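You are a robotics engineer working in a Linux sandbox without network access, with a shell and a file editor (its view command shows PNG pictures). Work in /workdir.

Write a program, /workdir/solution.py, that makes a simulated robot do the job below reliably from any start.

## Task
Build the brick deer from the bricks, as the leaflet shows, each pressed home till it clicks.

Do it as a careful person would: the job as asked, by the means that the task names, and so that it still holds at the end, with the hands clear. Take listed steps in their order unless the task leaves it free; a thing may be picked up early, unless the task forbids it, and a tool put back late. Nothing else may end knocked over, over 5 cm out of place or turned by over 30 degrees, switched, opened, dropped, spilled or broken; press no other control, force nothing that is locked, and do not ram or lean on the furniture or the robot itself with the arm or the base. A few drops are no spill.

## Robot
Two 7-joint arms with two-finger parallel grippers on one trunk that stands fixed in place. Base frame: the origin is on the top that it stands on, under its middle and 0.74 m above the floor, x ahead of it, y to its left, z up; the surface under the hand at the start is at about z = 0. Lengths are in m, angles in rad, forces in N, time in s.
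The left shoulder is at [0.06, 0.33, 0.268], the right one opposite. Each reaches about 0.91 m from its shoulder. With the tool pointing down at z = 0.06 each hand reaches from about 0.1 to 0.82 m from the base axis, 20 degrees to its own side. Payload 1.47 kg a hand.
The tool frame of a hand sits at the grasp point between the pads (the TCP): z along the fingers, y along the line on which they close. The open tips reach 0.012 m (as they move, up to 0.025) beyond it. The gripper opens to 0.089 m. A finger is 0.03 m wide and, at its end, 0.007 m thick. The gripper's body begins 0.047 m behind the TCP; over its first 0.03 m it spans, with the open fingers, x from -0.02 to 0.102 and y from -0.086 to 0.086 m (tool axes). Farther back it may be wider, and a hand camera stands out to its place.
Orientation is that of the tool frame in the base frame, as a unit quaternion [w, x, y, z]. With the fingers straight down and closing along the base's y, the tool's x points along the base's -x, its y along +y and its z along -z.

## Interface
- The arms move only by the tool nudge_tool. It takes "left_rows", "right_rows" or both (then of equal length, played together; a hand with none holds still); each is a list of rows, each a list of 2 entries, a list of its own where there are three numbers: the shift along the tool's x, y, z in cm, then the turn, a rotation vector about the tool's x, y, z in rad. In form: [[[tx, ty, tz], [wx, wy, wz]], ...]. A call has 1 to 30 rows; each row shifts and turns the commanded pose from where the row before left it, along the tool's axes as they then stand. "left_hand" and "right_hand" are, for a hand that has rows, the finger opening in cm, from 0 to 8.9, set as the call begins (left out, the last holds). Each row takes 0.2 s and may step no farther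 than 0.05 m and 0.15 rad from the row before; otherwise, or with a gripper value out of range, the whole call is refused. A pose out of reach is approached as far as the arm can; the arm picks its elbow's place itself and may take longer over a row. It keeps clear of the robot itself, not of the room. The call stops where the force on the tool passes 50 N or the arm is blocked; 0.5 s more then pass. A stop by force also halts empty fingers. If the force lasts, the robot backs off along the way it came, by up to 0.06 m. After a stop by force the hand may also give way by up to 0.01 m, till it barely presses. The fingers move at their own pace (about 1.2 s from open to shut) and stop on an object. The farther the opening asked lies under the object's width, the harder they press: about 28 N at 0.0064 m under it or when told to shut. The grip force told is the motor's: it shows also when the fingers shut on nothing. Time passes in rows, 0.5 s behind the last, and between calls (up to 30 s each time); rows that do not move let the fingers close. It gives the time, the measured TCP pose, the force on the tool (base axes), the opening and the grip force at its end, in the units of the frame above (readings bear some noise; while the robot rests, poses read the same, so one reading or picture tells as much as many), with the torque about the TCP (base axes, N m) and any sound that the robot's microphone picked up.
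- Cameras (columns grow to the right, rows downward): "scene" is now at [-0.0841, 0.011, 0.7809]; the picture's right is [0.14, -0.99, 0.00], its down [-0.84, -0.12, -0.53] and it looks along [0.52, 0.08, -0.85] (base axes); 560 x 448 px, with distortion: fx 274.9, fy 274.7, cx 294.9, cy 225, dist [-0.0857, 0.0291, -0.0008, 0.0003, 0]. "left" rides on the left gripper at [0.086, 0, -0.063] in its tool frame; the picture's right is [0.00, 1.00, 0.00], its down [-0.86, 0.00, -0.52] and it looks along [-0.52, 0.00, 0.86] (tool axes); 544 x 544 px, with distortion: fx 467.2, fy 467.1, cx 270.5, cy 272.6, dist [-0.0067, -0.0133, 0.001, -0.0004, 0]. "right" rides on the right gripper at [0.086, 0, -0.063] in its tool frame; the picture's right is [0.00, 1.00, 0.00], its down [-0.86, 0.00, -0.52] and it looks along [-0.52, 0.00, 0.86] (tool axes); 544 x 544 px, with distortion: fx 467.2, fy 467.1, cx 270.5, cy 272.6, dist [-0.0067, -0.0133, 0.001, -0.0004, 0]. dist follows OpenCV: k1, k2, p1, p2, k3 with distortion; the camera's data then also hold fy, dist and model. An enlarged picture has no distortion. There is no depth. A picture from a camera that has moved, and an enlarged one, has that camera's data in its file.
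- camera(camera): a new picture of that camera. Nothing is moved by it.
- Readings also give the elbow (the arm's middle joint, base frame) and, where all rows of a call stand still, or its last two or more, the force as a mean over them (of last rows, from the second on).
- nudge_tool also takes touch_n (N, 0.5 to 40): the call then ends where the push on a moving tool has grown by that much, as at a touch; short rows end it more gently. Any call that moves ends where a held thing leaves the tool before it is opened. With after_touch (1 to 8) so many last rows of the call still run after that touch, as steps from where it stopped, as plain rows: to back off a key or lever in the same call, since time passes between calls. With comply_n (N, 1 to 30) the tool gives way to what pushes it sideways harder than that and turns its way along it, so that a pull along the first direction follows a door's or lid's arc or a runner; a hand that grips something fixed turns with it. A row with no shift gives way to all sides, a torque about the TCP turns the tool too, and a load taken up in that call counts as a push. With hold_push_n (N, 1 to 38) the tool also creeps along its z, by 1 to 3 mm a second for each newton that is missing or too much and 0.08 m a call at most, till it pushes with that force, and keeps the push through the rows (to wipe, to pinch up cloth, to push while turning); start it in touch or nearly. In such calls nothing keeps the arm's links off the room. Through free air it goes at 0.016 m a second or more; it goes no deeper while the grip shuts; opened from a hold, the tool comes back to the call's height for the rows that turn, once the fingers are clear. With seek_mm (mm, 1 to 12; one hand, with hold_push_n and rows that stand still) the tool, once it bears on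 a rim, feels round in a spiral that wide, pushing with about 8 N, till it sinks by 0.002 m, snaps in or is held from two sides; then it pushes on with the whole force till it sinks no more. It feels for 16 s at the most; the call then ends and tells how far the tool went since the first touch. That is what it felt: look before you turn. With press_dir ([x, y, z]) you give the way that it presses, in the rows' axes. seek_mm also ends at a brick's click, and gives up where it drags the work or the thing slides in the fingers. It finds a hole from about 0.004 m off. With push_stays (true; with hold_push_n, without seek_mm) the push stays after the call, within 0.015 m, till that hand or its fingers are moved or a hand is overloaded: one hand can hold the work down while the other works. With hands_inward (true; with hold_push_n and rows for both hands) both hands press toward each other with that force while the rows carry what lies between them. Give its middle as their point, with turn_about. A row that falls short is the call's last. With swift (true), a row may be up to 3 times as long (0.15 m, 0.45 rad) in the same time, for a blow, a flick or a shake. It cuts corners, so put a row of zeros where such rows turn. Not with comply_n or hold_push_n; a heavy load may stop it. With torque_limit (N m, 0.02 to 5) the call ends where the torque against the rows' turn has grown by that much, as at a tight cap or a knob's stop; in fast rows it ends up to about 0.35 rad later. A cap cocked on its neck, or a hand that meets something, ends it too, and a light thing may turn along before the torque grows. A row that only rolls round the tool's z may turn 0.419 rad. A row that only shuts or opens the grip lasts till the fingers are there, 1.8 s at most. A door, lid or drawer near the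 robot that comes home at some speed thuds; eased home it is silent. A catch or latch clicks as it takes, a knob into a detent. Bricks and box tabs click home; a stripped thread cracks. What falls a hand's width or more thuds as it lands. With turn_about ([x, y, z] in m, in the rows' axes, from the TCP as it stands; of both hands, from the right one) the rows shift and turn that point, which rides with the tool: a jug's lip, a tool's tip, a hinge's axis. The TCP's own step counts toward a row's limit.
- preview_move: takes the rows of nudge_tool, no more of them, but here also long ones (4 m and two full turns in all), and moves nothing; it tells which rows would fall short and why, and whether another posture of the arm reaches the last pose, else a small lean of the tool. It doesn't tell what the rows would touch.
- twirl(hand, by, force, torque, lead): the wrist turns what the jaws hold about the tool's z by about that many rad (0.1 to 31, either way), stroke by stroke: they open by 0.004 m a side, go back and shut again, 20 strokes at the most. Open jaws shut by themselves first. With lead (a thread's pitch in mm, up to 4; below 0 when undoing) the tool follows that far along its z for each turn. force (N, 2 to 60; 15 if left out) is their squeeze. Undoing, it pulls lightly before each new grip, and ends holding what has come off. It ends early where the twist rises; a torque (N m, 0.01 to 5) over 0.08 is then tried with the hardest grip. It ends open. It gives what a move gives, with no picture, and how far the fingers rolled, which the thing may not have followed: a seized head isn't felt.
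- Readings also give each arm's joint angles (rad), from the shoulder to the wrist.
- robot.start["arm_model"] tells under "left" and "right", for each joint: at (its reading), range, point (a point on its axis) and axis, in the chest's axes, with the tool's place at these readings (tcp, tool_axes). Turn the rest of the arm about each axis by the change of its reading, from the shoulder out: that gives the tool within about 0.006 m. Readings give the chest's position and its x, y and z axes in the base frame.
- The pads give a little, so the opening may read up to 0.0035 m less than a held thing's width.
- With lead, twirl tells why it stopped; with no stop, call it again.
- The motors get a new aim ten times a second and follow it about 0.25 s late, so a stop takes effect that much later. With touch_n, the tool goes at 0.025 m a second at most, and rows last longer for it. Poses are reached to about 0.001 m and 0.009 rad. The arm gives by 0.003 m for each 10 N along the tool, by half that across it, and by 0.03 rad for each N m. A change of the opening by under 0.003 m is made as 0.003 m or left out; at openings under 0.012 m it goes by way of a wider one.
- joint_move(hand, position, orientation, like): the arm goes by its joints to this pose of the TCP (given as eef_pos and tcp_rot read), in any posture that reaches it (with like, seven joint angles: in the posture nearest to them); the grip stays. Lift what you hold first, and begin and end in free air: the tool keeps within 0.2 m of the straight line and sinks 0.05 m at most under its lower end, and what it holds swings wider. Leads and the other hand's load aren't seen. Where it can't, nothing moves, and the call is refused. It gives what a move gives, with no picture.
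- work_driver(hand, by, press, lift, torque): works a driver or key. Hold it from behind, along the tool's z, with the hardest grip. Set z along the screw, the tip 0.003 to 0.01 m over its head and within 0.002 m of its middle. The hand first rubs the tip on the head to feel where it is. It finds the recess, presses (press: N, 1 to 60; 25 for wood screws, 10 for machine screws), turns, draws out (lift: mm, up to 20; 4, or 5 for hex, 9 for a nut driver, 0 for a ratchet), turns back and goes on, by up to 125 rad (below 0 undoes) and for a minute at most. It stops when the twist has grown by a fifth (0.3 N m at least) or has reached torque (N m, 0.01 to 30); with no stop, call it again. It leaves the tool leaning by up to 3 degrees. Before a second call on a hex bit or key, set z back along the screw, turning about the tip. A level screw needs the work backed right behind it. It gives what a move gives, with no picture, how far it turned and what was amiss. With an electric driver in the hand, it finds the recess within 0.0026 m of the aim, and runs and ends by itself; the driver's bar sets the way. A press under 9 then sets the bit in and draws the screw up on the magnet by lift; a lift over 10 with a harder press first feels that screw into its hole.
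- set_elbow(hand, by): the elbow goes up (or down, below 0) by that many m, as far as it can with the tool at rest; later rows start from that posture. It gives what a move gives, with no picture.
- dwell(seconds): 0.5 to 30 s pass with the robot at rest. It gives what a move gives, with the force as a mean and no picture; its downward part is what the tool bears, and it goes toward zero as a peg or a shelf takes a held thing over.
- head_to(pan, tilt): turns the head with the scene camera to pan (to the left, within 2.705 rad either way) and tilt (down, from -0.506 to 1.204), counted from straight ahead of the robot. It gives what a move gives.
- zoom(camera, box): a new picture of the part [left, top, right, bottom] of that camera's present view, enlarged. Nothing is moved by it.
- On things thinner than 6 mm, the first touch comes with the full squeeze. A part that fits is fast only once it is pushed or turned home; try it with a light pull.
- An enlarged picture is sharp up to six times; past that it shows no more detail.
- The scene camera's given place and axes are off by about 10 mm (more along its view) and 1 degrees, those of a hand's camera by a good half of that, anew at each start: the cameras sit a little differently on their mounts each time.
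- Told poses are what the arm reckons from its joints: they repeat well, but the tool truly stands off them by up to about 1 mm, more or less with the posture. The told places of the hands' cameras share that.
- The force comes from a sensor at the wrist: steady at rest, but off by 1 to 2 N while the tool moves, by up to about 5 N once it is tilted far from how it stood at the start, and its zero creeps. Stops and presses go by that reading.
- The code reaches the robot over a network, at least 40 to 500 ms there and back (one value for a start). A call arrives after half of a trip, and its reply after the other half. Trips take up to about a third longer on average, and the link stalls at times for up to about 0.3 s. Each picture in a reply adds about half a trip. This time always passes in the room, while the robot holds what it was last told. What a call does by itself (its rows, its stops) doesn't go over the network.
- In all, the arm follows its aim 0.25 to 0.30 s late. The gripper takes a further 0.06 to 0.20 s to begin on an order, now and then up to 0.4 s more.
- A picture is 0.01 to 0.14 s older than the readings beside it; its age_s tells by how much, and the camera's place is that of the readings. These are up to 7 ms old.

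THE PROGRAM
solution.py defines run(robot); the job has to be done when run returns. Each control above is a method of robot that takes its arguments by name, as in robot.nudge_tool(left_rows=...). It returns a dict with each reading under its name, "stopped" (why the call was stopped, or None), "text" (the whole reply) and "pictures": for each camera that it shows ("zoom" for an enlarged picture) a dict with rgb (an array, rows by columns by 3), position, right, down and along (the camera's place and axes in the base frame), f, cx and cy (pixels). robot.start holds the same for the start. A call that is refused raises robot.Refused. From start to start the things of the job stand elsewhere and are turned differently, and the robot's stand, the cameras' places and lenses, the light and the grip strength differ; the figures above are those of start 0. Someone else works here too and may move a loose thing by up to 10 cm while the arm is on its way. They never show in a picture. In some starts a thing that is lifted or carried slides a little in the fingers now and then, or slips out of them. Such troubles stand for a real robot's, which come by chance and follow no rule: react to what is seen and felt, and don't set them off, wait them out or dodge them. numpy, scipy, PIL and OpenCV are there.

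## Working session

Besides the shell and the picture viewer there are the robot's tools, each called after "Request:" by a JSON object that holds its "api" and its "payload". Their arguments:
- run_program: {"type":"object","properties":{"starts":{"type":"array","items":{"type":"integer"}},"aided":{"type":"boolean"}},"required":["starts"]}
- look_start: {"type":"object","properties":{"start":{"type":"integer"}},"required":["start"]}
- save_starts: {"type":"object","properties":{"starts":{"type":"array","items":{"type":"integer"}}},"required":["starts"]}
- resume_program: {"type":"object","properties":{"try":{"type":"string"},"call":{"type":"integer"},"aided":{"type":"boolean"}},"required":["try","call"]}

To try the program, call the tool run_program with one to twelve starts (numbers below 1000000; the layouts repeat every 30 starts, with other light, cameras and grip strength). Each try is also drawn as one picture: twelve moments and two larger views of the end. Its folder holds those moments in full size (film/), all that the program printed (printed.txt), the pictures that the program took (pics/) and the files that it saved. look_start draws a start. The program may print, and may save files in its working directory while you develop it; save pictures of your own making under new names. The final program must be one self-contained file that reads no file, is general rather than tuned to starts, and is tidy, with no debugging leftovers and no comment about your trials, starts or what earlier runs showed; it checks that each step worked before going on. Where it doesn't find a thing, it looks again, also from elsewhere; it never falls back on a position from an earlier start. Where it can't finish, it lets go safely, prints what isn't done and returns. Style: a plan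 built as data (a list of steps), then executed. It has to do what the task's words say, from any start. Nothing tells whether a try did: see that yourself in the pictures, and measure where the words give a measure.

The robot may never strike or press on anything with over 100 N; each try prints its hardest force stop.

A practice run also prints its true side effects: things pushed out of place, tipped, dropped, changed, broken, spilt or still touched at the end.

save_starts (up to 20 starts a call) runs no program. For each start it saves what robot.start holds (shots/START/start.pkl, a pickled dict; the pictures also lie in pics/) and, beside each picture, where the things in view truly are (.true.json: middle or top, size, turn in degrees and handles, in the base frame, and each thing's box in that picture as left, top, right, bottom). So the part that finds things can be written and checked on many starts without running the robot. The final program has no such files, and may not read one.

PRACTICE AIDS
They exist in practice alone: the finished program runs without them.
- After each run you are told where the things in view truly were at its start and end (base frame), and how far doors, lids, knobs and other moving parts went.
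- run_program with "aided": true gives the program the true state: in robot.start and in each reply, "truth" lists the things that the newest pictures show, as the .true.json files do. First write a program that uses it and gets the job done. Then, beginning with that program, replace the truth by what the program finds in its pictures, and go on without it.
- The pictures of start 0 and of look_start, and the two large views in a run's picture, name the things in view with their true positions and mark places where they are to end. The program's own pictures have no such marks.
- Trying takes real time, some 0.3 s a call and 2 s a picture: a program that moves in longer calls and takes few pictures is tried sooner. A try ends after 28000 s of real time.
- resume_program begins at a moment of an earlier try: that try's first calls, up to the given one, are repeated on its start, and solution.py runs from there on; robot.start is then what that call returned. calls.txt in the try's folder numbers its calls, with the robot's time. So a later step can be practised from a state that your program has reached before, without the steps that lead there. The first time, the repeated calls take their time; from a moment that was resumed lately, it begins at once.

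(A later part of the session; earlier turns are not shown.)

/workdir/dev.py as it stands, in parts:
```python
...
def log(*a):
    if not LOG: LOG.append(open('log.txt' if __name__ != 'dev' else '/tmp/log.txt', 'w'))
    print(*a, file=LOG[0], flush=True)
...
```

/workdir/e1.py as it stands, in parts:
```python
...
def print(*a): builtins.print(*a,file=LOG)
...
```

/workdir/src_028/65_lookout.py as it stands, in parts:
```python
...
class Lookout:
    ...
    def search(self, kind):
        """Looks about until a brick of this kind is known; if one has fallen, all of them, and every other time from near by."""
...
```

```bash
cd /workdir; cat src/65_lookout.py
```

```text
# ---------------------------------------------------------------- moving about and looking

VIEW_YAWS = np.arange(8) * np.pi / 4
PLUMB = 0.54
LYING_BASE = (0.004, 0.004, 0.0004, 0.002, 0.002, 0.03)
SEARCH_VIEWS = 14


def travel(table, arm, joints):
    """Takes an arm to a posture through free air, after parking the other one."""
    partner = table.rig.other(arm)
    legs = [(arm, joints)]
    if np.abs(partner.joints - partner.parked()).max() > 0.4:
        legs.insert(0, (partner, partner.parked()))
    for mover, goal in legs:
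        space = table.space(mover, mover.opening, mover.held, TRAVEL_MARGIN, other=table.rig.other(mover).joints)
        for attempt in range(6):
            route = space.route(mover.joints, goal, attempt)
            if route is not None and all(table.rig.swing(mover, posture) for posture in route):
                break
        else:
            mover.shunned.append(goal)
            raise Setback(f"there is no clear way for the {mover.name} arm")
        log("  travel", mover.name, len(route), np.abs(mover.joints - goal).max().round(2), space.clearance(np.array([mover.joints, goal])))  #dev


def scene_view(rig):
    """The scene camera's picture, with its colour cast removed and the robot blocked out."""
    picture = rig.picture("scene")
    plain = View(picture)
    ahead = (np.abs(plain.ground(plain.pixels())[..., :2] - (0.3, 0)) < (0.15, 0.2)).all(-1)
    view = View(picture, tint=table_tint(plain, ahead))
    view.blocked = view.mask(balls=np.vstack([POLE] + [arm.cover(arm.joints, 0.015) for arm in rig.arms]))
    return view


def look_over_room(rig):
    """Raises both arms out of the scene camera's way, and finds the leaflet, the wall and the cup."""
    for arm in rig.arms:
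        rig.swing(arm, arm.parked())
    view = scene_view(rig)
    leaflet, score = find_leaflet(view)
    for pan in (0.0, -0.6, 0.6):
        if score < 0.9:
            rig.move("head_to", pan=pan, tilt=1.0)
            view = scene_view(rig)
            leaflet, score = find_leaflet(view)
    log("leaflet", p6(leaflet), score)  #dev
    if score < 0.7:
        raise Setback("the leaflet is not to be seen")
    wall = find_wall(view, leaflet)
    local = apply(inverse(wall), view.ground(view.pixels()))
    top = (local[..., 0] < 0.15) & (local[..., 0] > -0.85) & (np.abs(local[..., 1]) < 0.85) & ~view.blocked
    return Table(rig, leaflet, wall, find_cups(view, top & ~grown(view.mask([Body(LEAFLET, leaflet)]), 6))), view


def sharpness(distances):
    """How well bricks are told apart from these distances, from 0 to 1."""
    return np.interp(distances, (0.2, 0.45, 0.6, 0.8), (0.98, 0.9, 0.5, 0.0))


class Lookout:
    """Looks for things and keeps what is known of the table up to date."""

    def __init__(self, rig, table):
        self.rig, self.table = rig, table

    def look(self, arm, box=None):
        view = self.rig.look(arm, box)
        bodies = fingers(arm.tool, arm.opening) + self.table.furniture()
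        view.blocked = grown(view.mask(bodies, self.table.links(arm, arm.joints)), 5)
        if arm.held is not None:
            view.blocked |= grown(view.mask(moved(arm.tool, [arm.held])), 20)
        return view

    def open_top(self, view):
        return self.table.covers(view.ground(view.pixels())) & ~view.blocked

    def vantage(self, arms, aims, distances, points, weights, leans=(PLUMB, 0.2), avoid=()):
        """Moves one of the arms to where its camera sees most of the weighted points; gives that arm."""
        options = []
        for arm in arms:
            goals = np.array([arm.facing(*way) for way in itertools.product(aims, distances, VIEW_YAWS, leans)])
            goals = goals[np.linalg.norm(arm.wrists(goals), axis=1) < WRIST_REACH - 0.02]
            hidden = arm.camera(np.eye(4)).mask(fingers(np.eye(4), arm.opening) + [arm.held] * bool(arm.held))

            def worth(tool, arm=arm, hidden=hidden):
                camera = arm.camera(tool)
                pixels = camera.project(points)
                columns, rows = np.clip(pixels, 0, camera.shape - 1).astype(int).T
                shown = camera.shows(pixels, 35) & ~hidden[rows, columns]
                novelty = min([gap(tool, used)[1] / 2 for used in avoid] + [1]) + 0.05
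                return weights * shown * sharpness(np.linalg.norm(points - camera.eye, axis=1)) * novelty

            goals = goals[np.argsort([-worth(goal).sum() for goal in goals])[:90]]
            joints, which = arm.postures(goals, (0.0, 0.5, -0.5))
            if not len(which):
                continue
            free = self.table.space(arm, arm.opening, arm.held, TRAVEL_MARGIN).clearance(joints) > 0.02
            handicaps = np.exp(-0.04 * arm.effort(arm.joints, joints) - 0.15 * arm.strain(joints)) * free
            for goal in np.unique(which[free])[:40]:
                best = np.argmax(handicaps * (which == goal))
                camera = arm.camera(goals[goal])
                blocked = hidden_by(self.table.furniture() + self.table.standing(), camera.eye, points)
                blocked |= camera.meets(self.table.links(arm, joints[best])[:-len(hand_balls(0)) - len(LINK_BALLS)],
                                        points - camera.eye)
                options.append((worth(goals[goal])[~blocked].sum() * handicaps[best], arm, joints[best]))
        for gain, arm, joints in sorted(options, key=lambda option: -option[0])[:1]:
            if gain > 0:
                travel(self.table, arm, joints)
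                return arm
        raise Setback("there is no place to look from")

    def take_hints(self, view):
        """Takes the base's rough pose, and where else something lies, from the scene camera."""
        table = self.table
        view.blocked |= grown(view.mask(table.furniture()), 3)
        allowed = self.open_top(view)
        base = find_base(view, allowed)
        if base is not None:
            table.base = base[0] if table.base is None else nearest([base[0], base[0] @ flat(0, 0, np.pi)], table.base)
            allowed &= ~grown(view.mask(table.standing()), 3)
        pixels = view.project(table.cells)
        marked = sample(np.float32(grown(sharp_edges(view) & allowed, 3)), pixels)
        table.interest = np.where(sample(np.float32(allowed), pixels) > 0.5, 0.03 + 2 * marked, 0.3)
        return base is not None

    def green_misfit(self, view, base):
        """The area (cm2) in which the view's green and the base's pose disagree; green that is covered counts less."""
        scale = view.scale(base[:3, 3])
        margin = 0.004 * scale + 0.008 * view.f
        plate = view.mask([Body(BASE, base)])
        judged = self.open_top(view) & ~grown(view.mask(moved(base, self.table.built)), margin)
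        judged &= ~view.mask([Body(LEAFLET, self.table.leaflet @ pose((-0.025, y, 0))) for y in (-0.025, 0.025)])
        green = cv2.morphologyEx(np.uint8(view.greenness() > 0.07), cv2.MORPH_OPEN, np.ones((3, 3))) > 0
        wrong = (green & ~grown(plate, margin)) + 0.2 * (~grown(~plate, margin) & ~grown(green, margin))
        return wrong[judged].sum() / (0.01 * scale) ** 2

    def fit_base(self, view, freedom=LYING_BASE, depths=(0.0,)):
        """Finds the base, with what stands on it, in a view that shows all of it; gives the fit or None.

        depths: how much farther than the camera's place suggests the base may seem to be.
        """
        table = self.table
        rough = find_base(view, self.open_top(view))
        if rough is None or not rough[1]:
            return None
        turns = [rough[0], rough[0] @ flat(0, 0, np.pi)]
        turns = turns if len(table.built) % 2 or len(table.built) > 5 else [nearest(turns, table.base)]
        guesses = [pose(depth * unit(turn[:3, 3] - view.eye)) @ turn for turn in turns for depth in depths]
        level = freedom[:3] + (0.0001, 0.0001, 0.03)
        found = max((fit(view, table.work(), guess, level, 0.005) for guess in guesses), key=merit)
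        for _ in range(2):
            found = fit(view, table.work(), found.pose, freedom, 0.001)
        log("  base fit", p6(found.pose), round(found.support, 2), round(self.green_misfit(view, found.pose), 1))  #dev
        return found if found.support > 0.35 and self.green_misfit(view, found.pose) < 4 else None

    def face_base(self, arms, avoid=()):
        corners = apply(self.table.base, BASE.corners * (1.15, 1.25, 0) + (0, 0, 0.011))
        return self.vantage(arms, [self.table.base[:3, 3]], (0.27, 0.33, 0.42, 0.52), corners, 1.0, (0.0, 0.9), avoid)

    def park(self):
        for arm in self.rig.arms:
            if np.abs(arm.joints - arm.parked()).max() > 0.4:
                travel(self.table, arm, arm.parked())

    def spot_base(self, view=None):
        """Looks for the base with the scene camera."""
        self.park()
        if self.take_hints(view or scene_view(self.rig)):
            return
        for pan in (0.0, -0.6, 0.6):
            self.rig.move("head_to", pan=pan, tilt=1.0)
            if self.take_hints(scene_view(self.rig)):
                return
        raise Setback("the base plate is not to be seen")

    def calibrate(self, arm):
        """Finds how the hand's camera sits and what its colour cast is, from three views of the base."""
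        sightings, tools = [], []
        for _ in range(8):
            self.face_base([arm], tools[-2:])
            tools.append(arm.tool)
            if len(tools) == 1:
                view = self.look(arm)
                arm.tint = table_tint(view, self.open_top(view))
            view = self.look(arm)
            found = self.fit_base(view, (0.005, 0.005, 0.008, 0.02, 0.02, 0.03), np.linspace(-0.036, 0.036, 13))
            if found is None:
                self.spot_base()
                continue
            sightings = sightings[-2:] + [(view.told, inverse(view.pose) @ found.pose)]
            self.table.base = levelled(found.pose)
            if len(sightings) == 3:
                correction, base, misfit = mount_correction(sightings, self.table.base)
                log("calibrated", arm.name, p6(correction), p6(base), round(misfit, 1), arm.tint)  #dev
                if misfit < 4:
                    arm.correction, self.table.base = correction, base
                    return
        raise Setback(f"the {arm.name} hand's camera could not be calibrated")

    def study_leaflet(self):
        """Looks at the leaflet from near by, to keep clear of it by a small margin."""
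        table = self.table
        border = on_sheet(list(itertools.product((-0.225, 0, 0.225), (-0.01, 0.15, 0.31))))
        border = apply(table.leaflet, border - (0.04, 0, 0) + (0, 0, 0.02))
        arm = self.vantage(self.rig.arms, [border.mean(0)], (0.45, 0.52, 0.6), border, 1.0, (-0.3, 0.0, PLUMB, 1.0))
        view = self.rig.look(arm)
        view.blocked = grown(view.mask(fingers(arm.tool, arm.opening), table.links(arm, arm.joints)), 5)
        leaflet, score = settle_leaflet(view, table.leaflet, 0.08)
        log("leaflet", p6(leaflet), score)  #dev
        if score > 0.3:
            table.leaflet = leaflet

    def locate_base(self):
        """Finds the base again after it was moved."""
        for _ in range(3):
            found = self.fit_base(self.look(self.face_base(self.rig.arms)))
            if found is not None:
                self.table.base = levelled(found.pose)
                return
            self.spot_base()
        raise Setback("the base plate could not be found again")

    def recheck(self, view, brick, bare):
        """Fits a brick again near where it was; gives it, or None if it is not there."""
        solid = KINDS[brick.kind].solid
        covers = self.table.standing() + [body_of(other) for other in self.table.loose if other is not brick]
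        found = fit_lying(view, solid, brick.pose, 0.004, covers)
        body = Body(solid, found.pose)
        background = table_colour(view, view.mask([body]), bare) if convincing(found) else None
        if background is None or KINDS[brick.kind].colour not in colours_of(view, body, background):
            return None
        return Loose(brick.kind, found.pose, np.linalg.norm(found.pose[:3, 3] - view.eye))

    def bare_top(self, view):
        """The pixels that look onto the table beside the work."""
        margin = 0.003 * view.scale(self.table.base[:3, 3]) + 2
        return self.open_top(view) & ~grown(view.mask(self.table.standing()), margin)

    def survey(self, arm):
        """Takes a picture and notes the loose bricks in it; gives the view."""
        table = self.table
        view = self.look(arm)
        misfit = self.green_misfit(view, table.base)
        if misfit > 4:
            log("  green misfit", misfit)  #dev
            raise BaseMoved("the base plate is not where it was")
        bare = self.bare_top(view)
        found, left = find_bricks(view, table, bare, off_green(view, table) & bool(table.fallen))
        allowed = self.open_top(view) & ~view.mask(table.standing()[1:])
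        fresh = [Loose(kind, seen.pose, np.linalg.norm(seen.pose[:3, 3] - view.eye)) for kind, seen in found]
        for blob in left:
            view.puzzling[blob[:, 1], blob[:, 0]] = True
        pixels = view.project(table.cells)
        distances = np.linalg.norm(table.cells - view.eye, axis=1)
        shown = sample(np.float32(~grown(~allowed, 4)), pixels) > 0.5
        doubtful = sample(np.float32(grown(view.puzzling, 8)), pixels) > 0.5
        table.interest[shown] *= 1 - sharpness(distances[shown])
        table.interest[doubtful] = np.maximum(table.interest, table.patience)[doubtful]
        table.patience[doubtful & shown] *= 0.4
        kept = [self.reconcile(view, allowed, bare, brick, fresh) for brick in table.loose]
        table.loose = [brick for brick in kept if brick is not None] + fresh
        log("  survey", arm.name, len(found), len(left), "known", len(table.loose), "green", round(misfit, 1))  #dev
        return view

    def reconcile(self, view, allowed, bare, brick, fresh):
        """What is to be kept of a known brick after a new view; removes poorer sightings of it from fresh."""
        middle = middle_of(brick)
        distance = np.linalg.norm(middle - view.eye)
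        poorer = distance > max(0.3, 1.3 * brick.distance)
        for i, other in enumerate(fresh):
            if np.linalg.norm(middle_of(other) - middle) < 0.018:
                if poorer:
                    del fresh[i]
                return brick if poorer else None
        pixels = np.round(view.project(apply(brick.pose, KINDS[brick.kind].solid.corners))).astype(int)
        inside = view.mask([body_of(brick)])
        if not view.shows(pixels).all() or allowed[inside].mean() < 0.7:
            return brick
        if view.puzzling[inside].mean() > 0.15:
            return brick if distance > 0.3 else self.recheck(view, brick, bare)
        again = self.recheck(view, brick, bare)
        if again is None:
            log("  gone", brick.kind, p6(brick.pose))  #dev
            self.table.heed(middle, 0.13, 0.5)
        return again

    def search(self, kind):
        """Looks about until a brick of this kind is known; if one has fallen, all of them, and every other time from near by."""
        table = self.table
        fallen, tools = kind in table.fallen, []
        for count in range(SEARCH_VIEWS):
            if len(table.known(kind)) >= (len(table.steps_for(kind)) if fallen else 1):
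                return
            aims = table.cells[CHANCE.choice(len(table.cells), 10, p=table.interest / table.interest.sum())]
            distances = (0.23,) if fallen and count % 2 == 0 else (0.25, 0.42)
            arm = self.vantage(self.rig.arms, aims, distances, table.cells + (0, 0, 0.011), table.interest, avoid=tools[3:][-3:])
            tools.append(arm.tool)
            self.survey(arm)
        if not table.known(kind):
            table.doubt(kind)
            raise Setback(f"no {kind} is to be found")
```

```bash
cd /workdir; cat src/70_moves.py; cat lg.sh; cat an.py
```

```text
# ---------------------------------------------------------------- choosing grips and postures

FINGER_HALF = 0.015
PRESSING_DEPTH, FULL_DEPTH = 0.0112, 0.045
TIP_OVER_TABLE = 0.0014
HOVER = 0.06
ROOMY, SNUG = 0.018, 0.008
LEAST_ROOM = 0.003
LEANS = (-0.55, -0.4, -0.25, 0.0, 0.25, 0.5, 0.75, 1.0, 1.15, 1.25)

# tool: its pose in the brick's frame; face: the one that the brick is to be laid on, or None if it is to be pressed.
Grip = namedtuple("Grip", "tool width face cost")
Approach = namedtuple("Approach", "goal joints cost")
Take = namedtuple("Take", "arm brick grip opening approach")


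def laying_lean(tool, face):
    """The lean of a tool, given in a brick's frame, that turns a face down as far as it can; and what is left over."""
    x, _, z = face @ tool[:3, :3]
    wanted = np.arctan2(-x, z)
    lean = np.clip(wanted, LEANS[0], LEANS[-1])
    return lean, abs(wanted - lean)


def finger_place(solid, tool, axis, floors, depth, offsets):
    """Where, from a tool's pose in the middle of a brick, the fingertips cover most of two opposite faces, and how much.

    floors: for each pose of the brick that counts, the tool's lean and the table's depth under the brick's middle.
    """
    back = inverse(tool)
    tips = np.full(len(offsets), apply(back, solid.corners)[:, 2].min() + depth)
    for lean, below in floors:
        room = below - TIP_OVER_TABLE + offsets * np.sin(lean) - FINGER_HALF * abs(np.sin(lean))
        tips = np.minimum(tips, room / np.cos(lean))
    x, _, z = apply(back, solid.points).T
    covered = np.maximum(tips[:, None] - z, 0) * (np.abs(x - offsets[:, None]) < FINGER_HALF)
    along = solid.points[:, axis]
    cover = np.minimum(covered @ (along < along.min() + 0.0003), covered @ (along > along.max() - 0.0003))
    best = np.argmax(cover * (1 - 12 * np.abs(offsets)))
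    return pose((offsets[best], 0, tips[best])), cover[best]


def grips(brick, face, floor):
    """The grips on a loose brick with which it can be laid on a face; with no face, those to press it home with."""
    solid, middle = KINDS[brick.kind].solid, middle_of(brick)
    result = []
    for axis, side, lean in itertools.product(range(3), (1, -1), LEANS if face else [0.0]):
        way = side * brick.pose[:3, axis]
        tool = inverse(brick.pose) @ downward(middle, np.arctan2(way[1], way[0]) + np.pi / 2, lean)
        width = np.ptp(solid.hull @ tool[:3, 1]).round(4)
        if abs(way[2]) > 0.72 or width > 0.07 or (face or BOTTOM)[axis]:
            continue
        later, left_over = laying_lean(tool, face or BOTTOM)
        falls_upright = 0.7 * np.arctan(solid.size[abs(1 - axis)] / solid.size[2] / 1.2)
        if left_over > (falls_upright if face == BOTTOM else 0.05):
            continue
        lowest = (apply(inverse(tool), solid.hull) @ (-np.sin(later), 0, np.cos(later))).max()
        depth, offsets = (FULL_DEPTH, np.linspace(-0.04, 0.04, 21)) if face else (PRESSING_DEPTH, np.zeros(1))
        tips, cover = finger_place(solid, tool, axis, [(lean, middle[2] - floor), (later, lowest)], depth, offsets)
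        if cover > 0.002:
            cost = (abs(lean) + abs(later)) / 2 + 2 * left_over + 3 * abs(way[2]) + (0.015 / cover if face else 0)
            result.append(Grip(tool @ tips @ pose((0, 0, -finger_reach(width))), width, face, cost))
    return result


def width_of(held):
    return np.ptp(apply(held.pose, held.solid.hull)[:, 1])


def just_over(goal):
    return raised(goal, 0.024)


def hover_over(goal):
    return just_over(goal) @ pose((0, 0, -HOVER))


def approaches(space, goals):
    """For each goal, the best posture over it from which the tool can glide down to it, or None."""
    arm, goals = space.arm, np.array(goals)
    result = [None] * len(goals)
    joints, which = arm.postures(goals)
    if not len(which):
        return result
    strain = arm.strain(joints)
    joints, low = space.glide(joints, just_over(goals[which]))
    joints[low > 0], high = space.glide(joints[low > 0], hover_over(goals[which[low > 0]]))
    room = low.copy()
    room[low > 0] = np.minimum(low[low > 0], high)
    costs = np.maximum(strain, arm.strain(joints)) + 100 * np.maximum(0.022 - room, 0)
    for i in np.argsort(-costs):
        if room[i] > LEAST_ROOM:
            result[which[i]] = Approach(goals[which[i]], joints[i], costs[i])
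    return result


def cheapest(options):
    return min(filter(None, options), key=lambda option: option.cost, default=None)


def to_press(brick):
    return [None] if lies_flat(brick.pose) else []


def lying_face(brick):
    kind = KINDS[brick.kind]
    return min((BOTTOM,) + kind.halfway + kind.rests, key=lambda face: brick.pose[2, :3] @ face)


def floors_for(brick):
    """The heights that the fingertips may go down to, each with its cost; a tilted or raised brick lies on something."""
    if lies_flat(brick.pose):
        return [(0.0, 0.0)]
    lowest = apply(brick.pose, body_of(brick).solid.hull)[:, 2].min()
    propped = lowest > 0.003 or brick.pose[2, :3] @ lying_face(brick) > -0.99
    return [(0.0, 2.0 * propped), (max(lowest, BASE_TOP) + 0.001, 0.5)]


def to_right(brick):
    return [BOTTOM]


def to_turn_halfway(brick):
    halfway = KINDS[brick.kind].halfway
    return [] if lying_face(brick) in halfway + (BOTTOM,) else halfway


def to_shift(brick):
    return [] if lying_face(brick) == BOTTOM else [lying_face(brick)]


class Planner:
    """Chooses the arm, the grip and the postures with which a brick is taken and put."""

    def __init__(self, rig, table):
        self.rig, self.table = rig, table

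    def takes(self, bricks, faces):
        """The ways in which one of these loose bricks can be taken, the best first; faces(brick) tells what for."""
        table, result = self.table, []
        for brick, arm in itertools.product(bricks, self.rig.arms):
            options = [grip._replace(cost=grip.cost + extra) for face in faces(brick) for floor, extra in floors_for(brick)
                       for grip in grips(brick, face, floor)]
            for width in {grip.width for grip in options}:
                left = [grip for grip in options if grip.width == width]
                for spare, extra in ((ROOMY, 0.0), (SNUG, 1.0)):
                    space = table.space(arm, width + spare, without=brick)
                    found = approaches(space, [brick.pose @ grip.tool for grip in left])
                    result += [Take(arm, brick, grip, width + spare, way._replace(cost=way.cost + extra + grip.cost))
                               for grip, way in zip(left, found) if way]
                    left = [grip for grip, way in zip(left, found) if not way]
        return sorted(result, key=lambda take: take.approach.cost)

    def seating(self, arm, step, tool, width):
        """The best way to bring a step's brick to its seat, given the tool's pose in the brick's frame."""
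        seats = alike(step.kind, self.table.base @ seat_of(step))
        return cheapest(approaches(self.table.space(arm, width + SNUG), [seat @ tool for seat in seats]))

    def direct(self, step, bricks):
        """The best way to take one of these bricks so that the same hand can press it home, or None."""
        best, lowest = None, np.inf
        for take in self.takes(bricks, to_press):
            if take.approach.cost >= lowest:
                break
            way = self.seating(take.arm, step, take.grip.tool, take.grip.width)
            if way is not None:
                solid = KINDS[step.kind].solid
                cost = take.approach.cost + way.cost + (take.grip.width > solid.size[:2].min() + 0.002)
                cost += 0.05 * take.arm.effort(take.approach.joints, way.joints)
                if cost < lowest:
                    best, lowest = take, cost
        return best

    def spots(self, without):
        """Free places on the table, those first that have been seen well and are handy for both arms."""
        table = self.table
        cells = table.cells[::3]
        free = np.min([box_distance(box, cells + (0, 0, 0.01)) for box in table.space(self.rig.arms[0], 0, without=without).boxes], 0)
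        beside = np.linalg.norm(cells - table.base[:3, 3], axis=1)
        reaches = np.array([np.linalg.norm((cells - arm.shoulder)[:, :2], axis=1) for arm in self.rig.arms])
        unsure = np.array([min(table.interest[table.near(cell, 0.05)].max(), 1) for cell in cells])
        costs = np.abs(reaches - 0.48).max(0) + 3 * np.maximum(0.08 - free, 0) + 2 * np.maximum(0.2 - beside, 0) + unsure
        chosen = []
        for i in np.argsort(costs):
            if free[i] > 0.035 and all(np.linalg.norm(cells[i] - other) > 0.06 for other in chosen) and len(chosen) < 10:
                chosen.append(cells[i])
        return chosen

    def layings(self, arm, kind, held, face, without=None):
        """The ways to lay a held brick on a face, the best first, each with the brick as it will then lie."""
        space = self.table.space(arm, width_of(held) + ROOMY, held, without=without)
        lean = laying_lean(inverse(held.pose), face)[0]
        over = pose(-apply(held.pose, held.solid.middle)) @ held.pose
        found = []
        for rank, spot in enumerate(self.spots(without)):
            places = [grounded(held.solid, downward(spot, yaw, lean) @ over) for yaw in VIEW_YAWS]
            ways = filter(None, approaches(space, [place @ inverse(held.pose) for place in places]))
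            found += [way._replace(cost=way.cost + 0.15 * rank) for way in sorted(ways, key=lambda way: way.cost)[:3]]
        return [(way, Loose(kind, resting(held.solid, way.goal @ held.pose, face), 0.25))
                for way in sorted(found, key=lambda way: way.cost)]

    def helpful(self, layings):
        """The first of these layings after which the brick can be taken on towards its seat, or None."""
        for way, brick in layings:
            if lies_flat(brick.pose):
                if self.direct(self.table.steps_for(brick.kind)[0], [brick]):
                    return way, brick
            elif self.takes([brick], to_right) or self.takes([brick], to_turn_halfway):
                return way, brick
        return None

    def relay(self, bricks):
        """A way to take one of these bricks so that it can be laid down better, or None."""
        for faces in (to_right, to_turn_halfway, to_shift):
            for take in self.takes(bricks, faces)[:6]:
                held = Body(KINDS[take.brick.kind].solid, inverse(take.grip.tool))
                if self.helpful(self.layings(take.arm, take.brick.kind, held, take.grip.face, take.brick)):
                    return take
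        return None

    def choose(self, step):
        """What to take next for a step: a brick for its seat, one to lay down better, or one that is in the way."""
        table = self.table
        bricks = table.known(step.kind)
        bricks = [brick for brick in bricks if table.at_base(middle_of(brick)) and not lies_flat(brick.pose)] or bricks
        beside = [other for other in table.loose if table.steps_for(other.kind)
                  and any(0 < np.linalg.norm(middle_of(other) - middle_of(brick)) < 0.09 for brick in bricks)]
        take = self.direct(step, bricks) or self.relay(bricks) or self.relay(beside)
        if take is None:
            raise Setback(f"no hand can reach a {step.kind}")
        return take
#!/bin/bash
# lg.sh RUN FROM [N]: short log
sed -n "/STEP $2/,\$p" runs/$1/log.txt | grep -v "travel\|   press\|  at \|BIAS\|  seat\|  held\|settle\|  touch\|survey\|HEARD.*click\|   ease" | sed 's/  */ /g' | cut -c1-150 | head -${3:-30}
import re,sys,glob
for d in sys.argv[1:]:
  for f in sorted(glob.glob(f'runs/{d}*/log.txt')):
    name='';out=[];goes=0;last=None
    for l in open(f):
        l=l.rstrip()
        m=None
        if l.startswith('STEP'):
            if goes>2: out.append(f'{name}: {goes} goes')
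            goes=0; name=l[5:].split(' call')[0][:14]+'@'+l.split()[-1]
        elif l.startswith('  touch'): goes+=1
        elif l.startswith('SETBACK'): m=l[8:70]
        elif 'HEARD' in l and ("['heard: click']" not in l or 'stopped' in l): m=l.split()[1]+' '+l[l.index('['):]
        elif l.startswith('   ease') and 'False' in l: m='noclick '+l.split(']')[-1]
        elif l.startswith('  confirm') and float(l.split()[-1])<0.6: m=l.strip()
        elif l.startswith(' lay') or l.startswith('  LOST') or l.startswith('  creep'): m=re.sub(r'\s+',' ',l.strip())[:48]
        if m and m!=last: out.append(f'{name}: {m}'); last=m
    if goes>2: out.append(f'{name}: {goes} goes')
    print(f.split('/')[1]); [print('   ',o) for o in out[:25]]
```

```bash
cd /workdir; python3 an.py 028; grep -n "STEP left antler's stem" runs/028_start79/log.txt | head; sed -n "/STEP left antler's stem/,\$p" runs/028_start79/log.txt | sed 's/  */ /g' | cut -c1-150 | head -90
```

```text
028_start64
    tail@230: lay [ 357.63 24.76 0. 0. -0. -135. ] (0, 0, -1) 
    tail@230: 247 []
    neck@325: lay [ 357.63 24.76 0. -0. -0. -180. ] (0, 0, -1)
    neck@325: 341 []
    left antler's @502: lay [357.63 24.76 0. -0. 0. 0. ] (0, 0, -1) 0.25
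    left antler's @502: 518 []
    left antler's @521: the beige 1x2 is not where it was
    left antler's @529: 568 ['heard: click, pop']
028_start69
    hind hoof@25: confirm 177 0.58
    front hoof@65: 3 goes
    body@205: noclick  1.85 False
    tail@296: lay [267.91 -8.76 0. -0. 0. -90. ] (0, 0, -1) -0
    tail@296: 313 []
    tail@316: 328 []
    tail@316: the brick is not in the left hand
    tail@328: LOST at [ 267.5 -9.4 116.4 -127.02 127.38 -0.18]
    brow@522: lay [267.91 -8.76 0. 0. 0. 45. ] (0, 0, -1) -0.4
    brow@522: 536 []
028_start72
    front hoof@70: lay [ 330.48 118.26 0. -0. 0. -135. ] (0, 0, -1)
    front hoof@70: 93 []
028_start74
    front hoof@70: lay [ 412.34 45.87 0. 0. -0. -135. ] (0, 0, -1) 
    front hoof@70: 98 []
    front hoof@101: confirm 177 0.55
    neck@381: confirm 177 0.59
    left antler's @554: the way down is not clear
028_start75
    hind hoof@24: confirm 177 0.48
    hind hoof@24: 3 goes
    front hoof@75: 138 ['heard: thud']
    front hoof@75: the left arm was stopped: stopped (left hand): the held thing 
    front hoof@138: LOST at [575.6 175.3 172.3 179.72 3.95 1.44] 0.0
    tail@345: 5 goes
    chest@405: 444 ['heard: click, pop']
    neck@449: lay [ 376.09 33.18 0. -0. -0. -180. ] (0, 0, -1)
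    neck@449: 466 []
    neck@469: confirm 177 0.58
    left antler's @706: noclick  -0.25 False
028_start76
    hind leg@126: the brown 2x2 is not where it was
    right antler's@560: 4 goes
028_start78
028_start79
    hind hoof@24: 3 goes
    front hoof@90: 5 goes
    neck@408: lay [328.99 30.82 0. -0. -0. 45. ] (0, 0, -1) -0
    neck@427: 5 goes
    left antler's @618: noclick  3.05 False
    left antler's @618: 666 ['heard: pop']
    left antler's @618: confirm 113 0.13
    left antler's @618: the work is not where it was
    left antler's @677: confirm 113 0.17
    left antler's @677: the work is not where it was
    left antler's @699: confirm 119 0.07
    left antler's @699: confirm 62 0.16
    left antler's @699: confirm 8 0.25
    left antler's @699: the brick is not in its seat
    left antler's @724: lay [414.19 86.87 0. 0. 0. 90. ] (0, 0, -1) 0.0
    left antler's @724: 737 []
    left antler's @740: the beige 1x2 is not where it was
    left antler's @743: lay [ 414.19 86.87 0. -0. -0. -135.12] (0, 0, -1
    left antler's @743: 761 []
    left antler's @764: noclick  0.25 False
    left antler's @860: lay [ 414.19 86.87 0. -0. 0. -135. ] (0, 0, -1) 
    left antler's @860: 880 []
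028_start80
    front hoof@74: the black 2x2 is not where it was
    hind leg@122: lay [ 305.02 101.74 0. -0. -0. -180. ] (0, 0, -1
    hind leg@122: 135 []
    tail@259: 269 ['heard: thud']
    tail@259: the left arm was stopped: stopped (left hand): the held thing 
    tail@269: LOST at [ 318. -140. 148.2 -168.96 61.05 -0.72] 
    tail@269: lay [203.91 -97.7 0. 0. 0. 89.57] (0, 0, -1) 1.2
    tail@269: 290 []
    neck@369: the brown 2x2 is not where it was
    neck@375: no brown 2x2 is to be found
    right antler's@552: the beige 1x2 is not where it was
028_start81
    front leg@155: there is no clear way for the right arm
    front leg@165: lay [153.78 20.34 0. 0. -0. -45. ] (0, 0, -1) -0
    chest@342: lay [ 351.5 -241.4 0. 0. -0. -90. ] (0, 0, -1) 0
    chest@342: 357 []
    neck@400: lay [ 351.5 -241.4 0. 0. 0. 45. ] (0, 0, -1) -0.
    left antler's @577: lay [153.78 20.34 0. 0. -0. -45. ] (0, 0, -1) -0
028_start83
    body@197: lay [404.33 -20.56 0. 0. -0. -90. ] (0, 0, -1) 0
    body@197: 209 []
    body@197: creep stopped [-0.2 -1. 0.6] [ -0.24 -0.07 -30.2
    body@197: the right hand was stopped on its way down
    body@209: LOST at [ 404.4 -8.3 82.7 119.44 -119.95 14.5 ] 
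    tail@255: the white slope is not where it was
    tail@282: lay [404.33 -20.56 0. -0. 0. -45. ] (0, 0, -1) -
    tail@282: 296 []
    tail@299: 3 goes
    right antler's@498: 527 ['heard: pop']
    left antler's @531: 3 goes
    left antler's @611: 3 goes
028_start84
    front hoof@70: 3 goes
    body@196: the brown 2x6 is not where it was
    tail@272: the white slope is not where it was
    tail@285: lay [318.16 15.64 0. -0. -0. 135. ] (0, 0, -1) 0
    tail@285: 301 []
    head@418: lay [ 318.16 15.64 0. 0. -0. -135. ] (0, 0, -1) 
    head@418: 434 []
    brow@478: 4 goes
    right antler's@531: 5 goes
580:STEP left antler's stem call 618
631:STEP left antler's stem call 677
650:STEP left antler's stem call 699
675:STEP left antler's stem call 724
686:STEP left antler's stem call 740
692:STEP left antler's stem call 743
704:STEP left antler's stem call 764
STEP left antler's stem call 618
 take beige 1x2 left [210.95 -47.86 -0.02 -0.01 0.01 7.03] (0, 0, -1) to None lean -0.0 0.032 0.0
 travel left 1 0.07 [0.05 0.05]
 survey left 1 0 known 3 green 0.0
 moved by [-0.25 -0.13 -0.04] from survey [-0.59 -0.08 -0.06]
 gripped 0.0316 [ 0. -0.12 0.07 -0.16 -0.01 -0.17] [-0.2 -0.3 0. ]
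 travel left 1 0.03 [0.05 0.05]
 held [-0.13 -0.81 0.71 0.01 -0.95 -0.1 ] 0.64
 survey left 0 3 known 2 green 0.0
 seat [ 0.04 0.37 0.47 -0.08] 0.72
 held [ 0.62 -0.28 -0.46 0.01 -0.46 0.16] 0.75
 seat [ 0.34 -0.19 -0.09 -0.11] 0.69
 at [-1.9 -1.47 -4.37] -0.35
 at [-0.51 -0.17 -0.37] 0.16
 at [-0.51 -0.17 -0.37] 0.16
 at [-0.51 -0.17 -0.37] 0.16
 touch 3.87 [-0.05 2.94] [-0.6 -0.1 2.5]
 held [ 0.16 0.26 0.08 0.01 -0.43 0.05] 0.77
 seat [-0.26 0.27 -0.27 -0.02] 0.74
 settle -0.27 [ 0.52 0.12 -1. ]
 at [ 1.5 1.7 -0.45] 0.12
 at [ 1.01 0.5 -0.65] -0.39
 at [0.1 0.1 0.45] 0.12
 touch 3.85 [ 0.02 -0.14] [-0.2 0.3 2.7]
 press [-0.2 0.3 2.7] [0. 0. 0. 0. 0. 0.] 5
 press [0.2 1. 3.8] [-0.34 0.23 0.3 0.1 -0.05 0. ] 10.0
 press [-0.1 0.1 6.3] [-0.34 0.23 0.3 0.15 0.06 0.1 ] 10.0
 press [0. 2.6 7.4] [-0.19 0.36 0.7 0.12 -0.3 -0. ] 10.0
 press [1.9 1.6 8.4] [-0.32 0.51 0.7 0.16 -0.2 -0. ] 10.0
 press [1.9 1.5 8.5] [-0.32 0.51 0.7 0.16 -0.2 -0. ] 10.0
 press [1.7 1.4 8.6] [-0.39 0.59 0.7 0.16 -0.2 -0. ] 10.0
 press [-1.4 -0.1 11.7] [-0.4 0.45 0.8 0.12 -0.3 -0. ] 10.0
 ease [0.3 0. 0.4] 3.05 False
 travel left 1 0.01 [0.05 0.05]
 survey left 0 1 known 2 green 0.0
 seat [ 0.73 1.14 -0.07 -0.24] 0.56
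 press [0.4 0.4 1.6] [0. 0. 0. 0. 0. 0.] 12
 HEARD 666 nudge_tool None ['heard: pop']
 press [-0.1 -0.1 0.6] [-1.67 -0.67 2.3 0.04 -0.11 -0.11] 12
 press [-0.1 -0.2 2.5] [-1.09 -0.42 2.9 0.2 -0.54 0. ] 12
 press [-1. -0.1 4.9] [-1.6 -0.6 2.8 0.16 -0.43 -0.11] 12
 press [-1.3 -0.5 7.9] [-1.38 -0.55 2.9 0.25 -0.64 0.26] 12
 press [-0.3 0.2 9.2] [-1.45 -0.47 3. 0.31 -0.49 0.26] 12
 press [-1.1 0. 11.3] [-1.31 -0.48 3. 0.43 -0.81 0.26] 12
 survey left 0 1 known 2 green 0.0
 seat [ 1.56 -1.69 -0.21 -0.13] 0.56
 confirm 113 0.13
 travel left 1 0.04 [0.0391 0.0391]
 survey left 0 1 known 2 green 0.0
 seat [0. 0. 0. 0.] 0.0
SETBACK the work is not where it was
STEP left antler's stem call 677
 travel left 1 0.01 [0.05 0.05]
 base fit [311.7 373.91 0.3 -0.05 -0.04 41.86] 0.63 0.0
 travel left 1 0.01 [0.05 0.05]
 survey left 0 1 known 2 green 0.0
 seat [ 0.93 0.69 -0.22 -0.44] 0.55
 press [-0.2 0.5 3.9] [0. 0. 0. 0. 0. 0.] 12
 press [0.3 1. 4.9] [-0.38 -0.33 0.1 0.04 -0.11 0.11] 12
 press [0.6 0.6 6.4] [-0.38 -0.33 0.1 -0. -0. 0.11] 12
 press [1.2 1.6 7.1] [-0.9 -0.8 0.49 0.12 -0.32 0.11] 12
 press [ 0.7 0.6 10. ] [-0.99 -1.01 0.59 0.12 -0.32 0.11] 12
 press [ 0. -0.2 0. ] [-4.01 -1.15 7.47 0.41 -1.07 -0. ] 12
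 survey left 0 3 known 2 green 0.0
 seat [ 4.11 -1.34 -0.17 0.15] 0.53
 confirm 113 0.17
 travel left 1 0.03 [0.0397 0.0391]
 survey left 0 1 known 2 green 0.0
 seat [0. 0. 0. 0.] 0.0
SETBACK the work is not where it was
STEP left antler's stem call 699
 travel left 1 0.01 [0.05 0.05]
 base fit [312.15 374.23 0.38 -0.06 0.01 41.87] 0.62 0.0
 travel left 1 0.04 [0.05 0.05]
 survey left 0 3 known 2 green 0.0
 seat [ 0.99 0.98 -1.42 -0.7 ] 0.46
 press [0.4 0.6 2.3] [0. 0. 0. 0. 0. 0.] 12
 press [0.9 0.4 4.5] [ 0.02 0.28 -0. -0.08 -0.47 0. ] 12
 press [1.8 0.8 5.6] [-0.16 0.79 -0. 0.02 -0.51 -0.05] 12
 press [1.6 1. 7.4] [-0.24 0.72 0.1 -0.04 -0.36 0.11] 12
 press [0.5 0.5 9.5] [-0.24 0.72 0.1 -0.04 -0.36 0.11] 12
 press [-0.8 0.4 11.4] [-0.47 0.38 0.2 -0.65 -0.33 0.1 ] 12
 survey left 0 3 known 2 green 0.0
 seat [-0.06 0.22 -0.25 -0.21] 0.44
 confirm 119 0.07
 travel left 1 0.03 [0.0467 0.0449]
 survey left 1 0 known 2 green 0.0
 seat [-0.86 -0.47 -0.06 0.38] 0.38
 confirm 62 0.16
 travel left 1 0.05 [0.05 0.05]
```

```bash
cd /workdir; ls runs | sed 's/_start.*//' | sort -u | tail -12 | tr '\n' ' '; echo; cat > pr.py <<'E'
import re,sys,glob
import numpy as np
pat=sys.argv[1]
for d in sys.argv[2:]:
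  for f in sorted(glob.glob(f'runs/{d}*/log.txt')):
    name='';seq=[]
    for l in open(f):
        if l.startswith('STEP'): name=l[5:].split(' call')[0]; seq=[]
        elif not re.search(pat,name): continue
        elif l.startswith('  touch'): seq=[]
        elif l.startswith('   press'):
            a=re.findall(r'\[([^\]]*)\]',l); F=np.array(a[0].split(),float); p=np.array(a[1].split(),float)
            seq.append(f'{F[2]:.0f}/{p[2]:.1f}')
        elif 'HEARD' in l and 'heard' in l: seq.append('C'*('click' in l)+'P'*('pop' in l))
        elif l.startswith('   ease'):
            print(f.split('/')[1][:11],name[:5],name[-3:],' '.join(seq),'|',l.split(']')[-1].strip()); seq=[]
E
python3 pr.py stem 027 028
```

```text
017 018 019 020 021 022 023 024 025 026 027 028 
027_start0 right tem 2/0.0 4/0.4 4/2.3 C 5/2.9 | 0.45 True
027_start0 left  tem 2/0.0 5/0.4 5/1.9 C 6/3.1 | 0.05 True
027_start3 right tem 2/0.0 4/0.5 5/1.7 C 6/3.2 | -0.25 True
027_start3 left  tem 3/0.0 5/0.2 6/1.1 C 6/2.9 | -0.15 True
027_start5 right tem 4/0.0 4/0.4 5/1.7 C 6/3.3 | -0.35 True
027_start5 left  tem 2/0.0 4/0.5 4/2.4 C 6/3.3 | -0.65 True
027_start6 right tem 2/0.0 4/0.4 6/0.9 C 5/3.2 | -0.25 True
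027_start6 left  tem 3/0.0 5/0.5 5/1.7 C 5/3.1 | 0.05 True
027_start7 right tem 4/0.0 5/0.2 6/0.9 6/2.4 C 8/3.3 | -0.25 True
027_start7 left  tem 2/0.0 4/0.6 5/1.6 4/3.1 C 6/3.5 | -0.35 True
028_start64 right tem 2/0.0 2/1.3 5/1.7 5/3.2 C 6/4.1 | -0.05 True
028_start64 left  tem 2/0.0 4/0.5 5/2.8 CP 6/3.1 C | -0.35 True
028_start69 right tem 3/0.0 3/0.2 5/0.5 5/2.1 C 5/3.0 | -0.05 True
028_start69 left  tem 2/0.0 3/0.3 5/0.7 4/2.1 4/3.0 C 8/3.3 | -0.35 True
028_start72 right tem 4/0.0 6/0.2 5/1.7 5/1.8 C 6/3.0 | 0.15 True
028_start72 left  tem 3/0.0 4/0.5 5/1.0 5/2.5 6/3.2 7/3.2 8/3.2 12/3.2 C | -0.05 True
028_start74 right tem 2/0.0 4/0.3 5/0.9 4/2.8 C 5/3.3 | -0.35 True
028_start74 left  tem 2/0.0 4/0.4 5/1.0 5/1.8 5/2.3 5/2.5 C 6/3.4 | -0.15 True
028_start75 right tem 2/0.0 4/0.3 5/0.5 6/1.5 6/2.7 C 7/3.5 | -0.35 True
028_start75 left  tem 2/0.0 4/0.2 5/1.0 5/2.3 4/3.1 C 7/3.3 | -0.35 True
028_start76 right tem 2/0.0 3/0.4 5/0.6 5/1.7 5/3.0 C 6/3.3 | 0.25 True
028_start76 left  tem 2/0.0 4/0.3 4/1.5 C 4/3.1 | 0.05 True
028_start78 right tem 2/0.0 4/0.3 5/0.8 5/2.2 5/2.7 C 5/3.4 | -0.25 True
028_start78 left  tem 2/0.0 5/0.6 C 6/3.3 | -0.05 True
028_start79 right tem 2/0.0 3/0.4 4/1.3 5/2.2 5/2.7 5/3.4 7/3.7 10/3.7 C | -0.65 True
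028_start79 left  tem 3/0.0 4/0.3 6/0.3 7/0.7 8/0.7 8/0.7 9/0.7 12/0.8 | 3.05 False
028_start79 left  tem 3/0.0 4/0.3 6/0.7 5/1.5 5/2.7 8/2.8 10/2.9 | 0.25 False
028_start80 right tem 3/0.0 4/0.3 5/2.0 C 6/3.0 | -0.05 True
028_start80 left  tem 2/0.0 4/0.6 4/2.5 5/3.3 8/3.3 9/3.3 C | -0.25 True
028_start81 right tem 3/0.0 5/0.6 5/0.6 C 4/3.2 | -0.15 True
028_start81 left  tem 4/0.0 2/0.9 5/1.4 5/2.3 5/3.7 C 8/4.2 | -0.55 True
028_start83 right tem 2/0.0 3/0.3 3/2.1 C 5/3.2 P | 0.05 True
028_start83 left  tem 4/0.0 5/0.2 5/1.5 C 6/2.9 | -0.15 True
028_start84 right tem 2/0.0 5/0.4 6/0.8 6/2.7 C 7/3.2 | -0.25 True
028_start84 left  tem 2/0.0 5/0.5 5/0.8 C 5/3.1 | 0.05 True
```

```bash
cd /workdir; python3 pr.py . 022 023 024 025 026 027 028 | grep False; echo; python3 pr.py . 026 027 028 | awk '{h=$(NF-1); if (h>0.9) print}' | head -30
```

```text
023_start11 neck eck 2/0.0 3/0.1 6/0.2 8/0.2 12/0.3 14/0.3 16/0.3 18/0.4 22/0.4 | 2.75 False
026_start10 tail ail 3/0.0 3/0.2 4/0.3 6/1.2 7/1.3 8/1.6 9/2.5 11/2.5 14/2.5 15/2.6 18/2.6 | 0.35 False
026_start8 body ody 2/0.0 4/0.1 6/0.1 8/0.2 9/0.3 10/0.4 13/0.5 12/0.6 13/0.8 16/1.0 18/1.1 20/1.3 18/1.5 19/2.9 19/3.0 21/3.0 21/3.1 22/3.3 | 0.85 False
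027_start22 body ody 2/0.0 4/0.1 5/0.2 7/0.2 6/0.3 9/0.3 11/0.3 10/0.6 14/0.6 13/0.7 16/1.0 14/1.5 17/1.6 19/1.6 17/2.8 18/3.1 18/3.2 20/3.2 22/3.3 | 0.25 False
028_start69 body ody 2/0.0 3/0.0 5/0.1 5/0.2 7/0.2 6/0.2 7/0.3 7/0.3 10/0.3 9/0.4 12/0.4 12/0.5 12/0.6 12/0.6 15/0.6 14/0.7 14/0.7 17/0.7 16/0.7 16/1.1 16/1.1 19/1.7 18/1.7 18/1.7 | 1.85 False
028_start75 left  top 2/0.0 3/0.4 4/1.3 4/2.3 4/3.2 6/3.3 7/3.3 10/3.3 | -0.25 False
028_start79 left  tem 3/0.0 4/0.3 6/0.3 7/0.7 8/0.7 8/0.7 9/0.7 12/0.8 | 3.05 False
028_start79 left  tem 3/0.0 4/0.3 6/0.7 5/1.5 5/2.7 8/2.8 10/2.9 | 0.25 False

028_start69 body ody 2/0.0 3/0.0 5/0.1 5/0.2 7/0.2 6/0.2 7/0.3 7/0.3 10/0.3 9/0.4 12/0.4 12/0.5 12/0.6 12/0.6 15/0.6 14/0.7 14/0.7 17/0.7 16/0.7 16/1.1 16/1.1 19/1.7 18/1.7 18/1.7 | 1.85 False
028_start79 left  tem 3/0.0 4/0.3 6/0.3 7/0.7 8/0.7 8/0.7 9/0.7 12/0.8 | 3.05 False
```

```bash
cd /workdir; ./lg.sh 028_start83 body 22; echo ------; sed -n "/STEP body/,\$p" runs/028_start69/log.txt | sed 's/  */ /g' | cut -c1-150 | sed -n 18,75p; echo -----; ./lg.sh 028_start74 "left antler's stem" 14
```

```text
STEP body call 197
 take brown 2x6 right [741.55 -38.04 0.05 -0. -0. 49.25] (0, 0, -1) to (0, 0, -1) lean 0.25 0.032 0.32
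 gripped 0.0315 [-0.13 -0.27 -0.57 0.15 -0.24 -0.1 ] [0.2 0. 0.2]
 lay [404.33 -20.56 0. 0. -0. -90. ] (0, 0, -1) 0.25
 HEARD 209 nudge_tool stopped in row 2 (right hand): the held thing left the tool; the commanded pose is now the measured one []
 creep stopped [-0.2 -1. 0.6] [ -0.24 -0.07 -30.21 -0.27 -0.03 0.21]
SETBACK the right hand was stopped on its way down
STEP body call 209
 LOST at [ 404.4 -8.3 82.7 119.44 -119.95 14.5 ] 0.0
 take brown 2x6 right [407.15 -13.58 0.01 0.01 0.01 97.85] (0, 0, -1) to None lean 0.0 0.032 0.0
 gripped 0.0315 [-0.21 0.26 -0.4 -0.01 0.16 0.19] [-0.1 -0.4 0.5]
 confirm 389 0.81
STEP tail call 255
 take white slope right [ 85.34 172.72 0.03 -0.02 0.01 -178.21] (0, 0, -1) to (0, 0, -1) lean -0.4 0.032 0.49
SETBACK the white slope is not where it was
STEP tail call 279
 take white slope right [ 99.3 172.75 0.02 0. 0. 2.21] (0, 0, -1) to (0, 0, -1) lean -0.4 0.032 0.5
SETBACK the white slope is not where it was
STEP tail call 282
 take white slope right [ 82.89 172.21 -0.01 -0.03 -0.01 -178.02] (0, 0, -1) to (0, 0, -1) lean -0.4 0.032 0.58
 gripped 0.0315 [-0.2 0.24 -0.04 -0.24 -0.04 -0.13] [ 0.4 -0.6 0.3]
 lay [404.33 -20.56 0. -0. 0. -45. ] (0, 0, -1) -0.4
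------
 touch 4.95 [-0.77 2.69] [ 0.6 -0.2 2.9]
 held [ 0.11 -0.02 0.13 -0.01 -0.27 -0.03] 0.75
 seat [ 0. 0.05 -0.24 0.04] 0.74
 settle 0.97 [ 0.37 0.07 -1. ]
 at [-0.54 -2.6 -1.05] 0.27
 at [-0.23 -0.19 0.25] -0.19
 touch 3.55 [-0.44 0.36] [0.1 0.2 2.1]
 press [0.1 0.2 2.1] [0. 0. 0. 0. 0. 0.] 23
 press [ 1.2 -0.3 2.7] [0.41 0.05 0. 0. 0. 0. ] 23
 press [0.7 0.9 4.7] [ 0.37 -0.25 0.1 -0.21 0.24 -0.11] 23
 press [0.8 0.8 4.8] [ 0.41 0.05 0.2 -0.21 0.24 -0.11] 23
 press [2. 1. 6.6] [ 0.42 0.15 0.2 0.01 0.23 -0.11] 23
 press [2.1 0.9 6.5] [ 0.51 0.04 0.2 0.13 0.22 -0.11] 23
 press [1.8 0.8 7. ] [ 0.51 0.04 0.3 0.13 0.22 -0.11] 23
 press [2. 0.9 6.8] [ 0.61 0.02 0.3 0.13 0.22 -0.11] 23
 press [0.9 0.5 9.7] [ 0.61 0.02 0.3 0.13 0.22 -0.11] 23
 press [1.2 2.5 9.4] [ 0.56 -0.37 0.4 -0.1 0.24 -0.11] 23
 press [ 1.9 -0.1 11.7] [ 0.67 -0.29 0.4 0.01 0.23 -0.11] 23
 press [ 1.6 0. 11.5] [ 0.48 -0.16 0.5 0.26 0.44 -0.11] 23
 press [ 1.8 2.7 11.6] [ 0.57 -0.27 0.6 0.03 0.46 -0.11] 23
 press [ 1.5 -0.5 12.1] [ 0.57 -0.27 0.6 0.15 0.56 -0.11] 23
 press [ 0.9 2.3 14.6] [ 0.56 -0.37 0.6 0.04 0.57 -0.11] 23
 press [ 2.6 -1.1 13.9] [ 0.57 -0.27 0.7 0.15 0.56 -0.11] 23
 press [ 2.8 -0.6 13.7] [ 0.57 -0.27 0.7 0.26 0.56 -0.11] 23
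 press [-0.3 1.9 17.3] [ 0.42 -0.66 0.7 0.04 0.69 -0.11] 23
 press [ 2.2 1.8 16.1] [ 0.52 -0.67 0.7 0.04 0.69 -0.11] 23
 press [ 2.4 0.7 16.3] [ 0.34 -0.45 1.1 0.41 1.01 -0.11] 23
 press [ 2.4 0.6 15.8] [ 0.33 -0.55 1.1 0.41 1.01 -0.11] 23
 press [ 0.8 -2.3 19.4] [ 0.24 -0.43 1.7 0.64 0.99 -0.11] 23
 press [ 3.2 0.1 18.4] [ 0.24 -0.43 1.7 0.75 0.99 -0.11] 23
 press [ 3.2 0. 18.4] [ 0.34 -0.45 1.7 0.75 0.99 -0.11] 23
 ease [-0.1 -0.1 0.5] 1.85 False
 travel right 1 0.04 [0.05 0.05]
 travel left 1 0.05 [0.05 0.05]
 survey left 0 0 known 6 green 0.0
 seat [-0.5 -0.14 1.47 -0.42] 0.63
 press [-0.3 -1. 2.4] [0. 0. 0. 0. 0. 0.] 42
 press [0.1 0.1 5.3] [ 0.1 -0.01 0. -0.24 -0.1 -0.11] 42
 press [ 0.6 -1.6 8. ] [ 0.36 0.46 -0. -0.34 0.02 -0.11] 42
 press [ 0.3 -0.2 11.1] [ 0.36 0.46 -0. -0.23 0.01 -0.11] 42
 press [ 0. -0.9 13.1] [ 0.15 0.38 -0. -0.34 0.14 -0.12] 42
 press [ 0.5 -1.6 16.7] [ 0.32 0.16 0.2 -0.57 0.04 -0.11] 42
 press [ 0. -2. 17.5] [ 0.34 0.26 0.3 -0.46 0.03 -0.11] 42
 HEARD 282 nudge_tool None ['heard: click']
 press [ 1.1 -3.9 17.7] [ 0.71 0.83 1.9 -0.34 0.02 -0.11] 42
 press [ 0.2 -2.3 20.9] [ 0.69 0.73 2. -0.34 0.02 -0.11] 42
 press [ 0.2 -1.8 22.9] [ 0.67 0.53 2. -0.91 0.06 -0.12] 42
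 press [ 0.5 -1.1 26.5] [ 0.78 0.62 2. -0.69 -0.07 -0.11] 42
 press [ 0.2 -1.7 28.8] [ 0.57 0.54 2. -0.8 0.05 0.23] 42
 press [ 0.4 -2.3 30.6] [ 0.68 0.63 2. -0.69 0.04 0.23] 42
 press [ 0.2 -0.6 34. ] [ 0.67 0.53 2. -1.14 0.07 0.23] 42
 press [-0.6 -0.5 36.2] [ 0.67 0.53 2. -0.91 0.06 0.23] 42
 press [ 0. -0.4 40.1] [ 0.57 0.54 2. -1.01 0.3 0.23] 42
 press [ 0.8 -2.7 40.4] [ 0.68 0.63 2.1 -0.91 0.17 0.23] 42
 press [-0.7 -1.1 42.4] [ 0.57 0.54 2.1 -0.91 0.17 0.23] 42
 survey left 0 0 known 6 green 0.0
 seat [-0.38 -0.02 -1.31 -0.01] 0.65
 confirm 389 0.69
-----
STEP left antler's stem call 554
 take beige 1x2 left [137.23 144.02 0.03 0. 0. 86.45] (0, 0, -1) to None lean -0.0 0.032 1.53
SETBACK the way down is not clear
STEP left antler's stem call 558
 take beige 1x2 left [137.58 143.73 -0.02 0.01 0.01 86.33] (0, 0, -1) to None lean -0.0 0.032 1.52
SETBACK the way down is not clear
STEP left antler's stem call 561
 take beige 1x2 left [137.57 143.71 -0.01 0.02 0.02 86.29] (0, 0, -1) to None lean -0.0 0.032 1.7
 gripped 0.0317 [-0.66 -0.45 -0.52 -0.11 0. 0.25] [-0.3 0.5 -0.1]
 confirm 119 0.82
STEP right antler's top call 601
 take beige 1x4 plate left [605.35 256.91 0.03 0. 0. 53.88] (0, 0, -1) to None lean -0.0 0.016 0.0
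 gripped 0.0155 [-0.37 0.15 0.22 0.1 0.05 -0.02] [-0.2 0.7 -0.4]
 confirm 175 0.83
```

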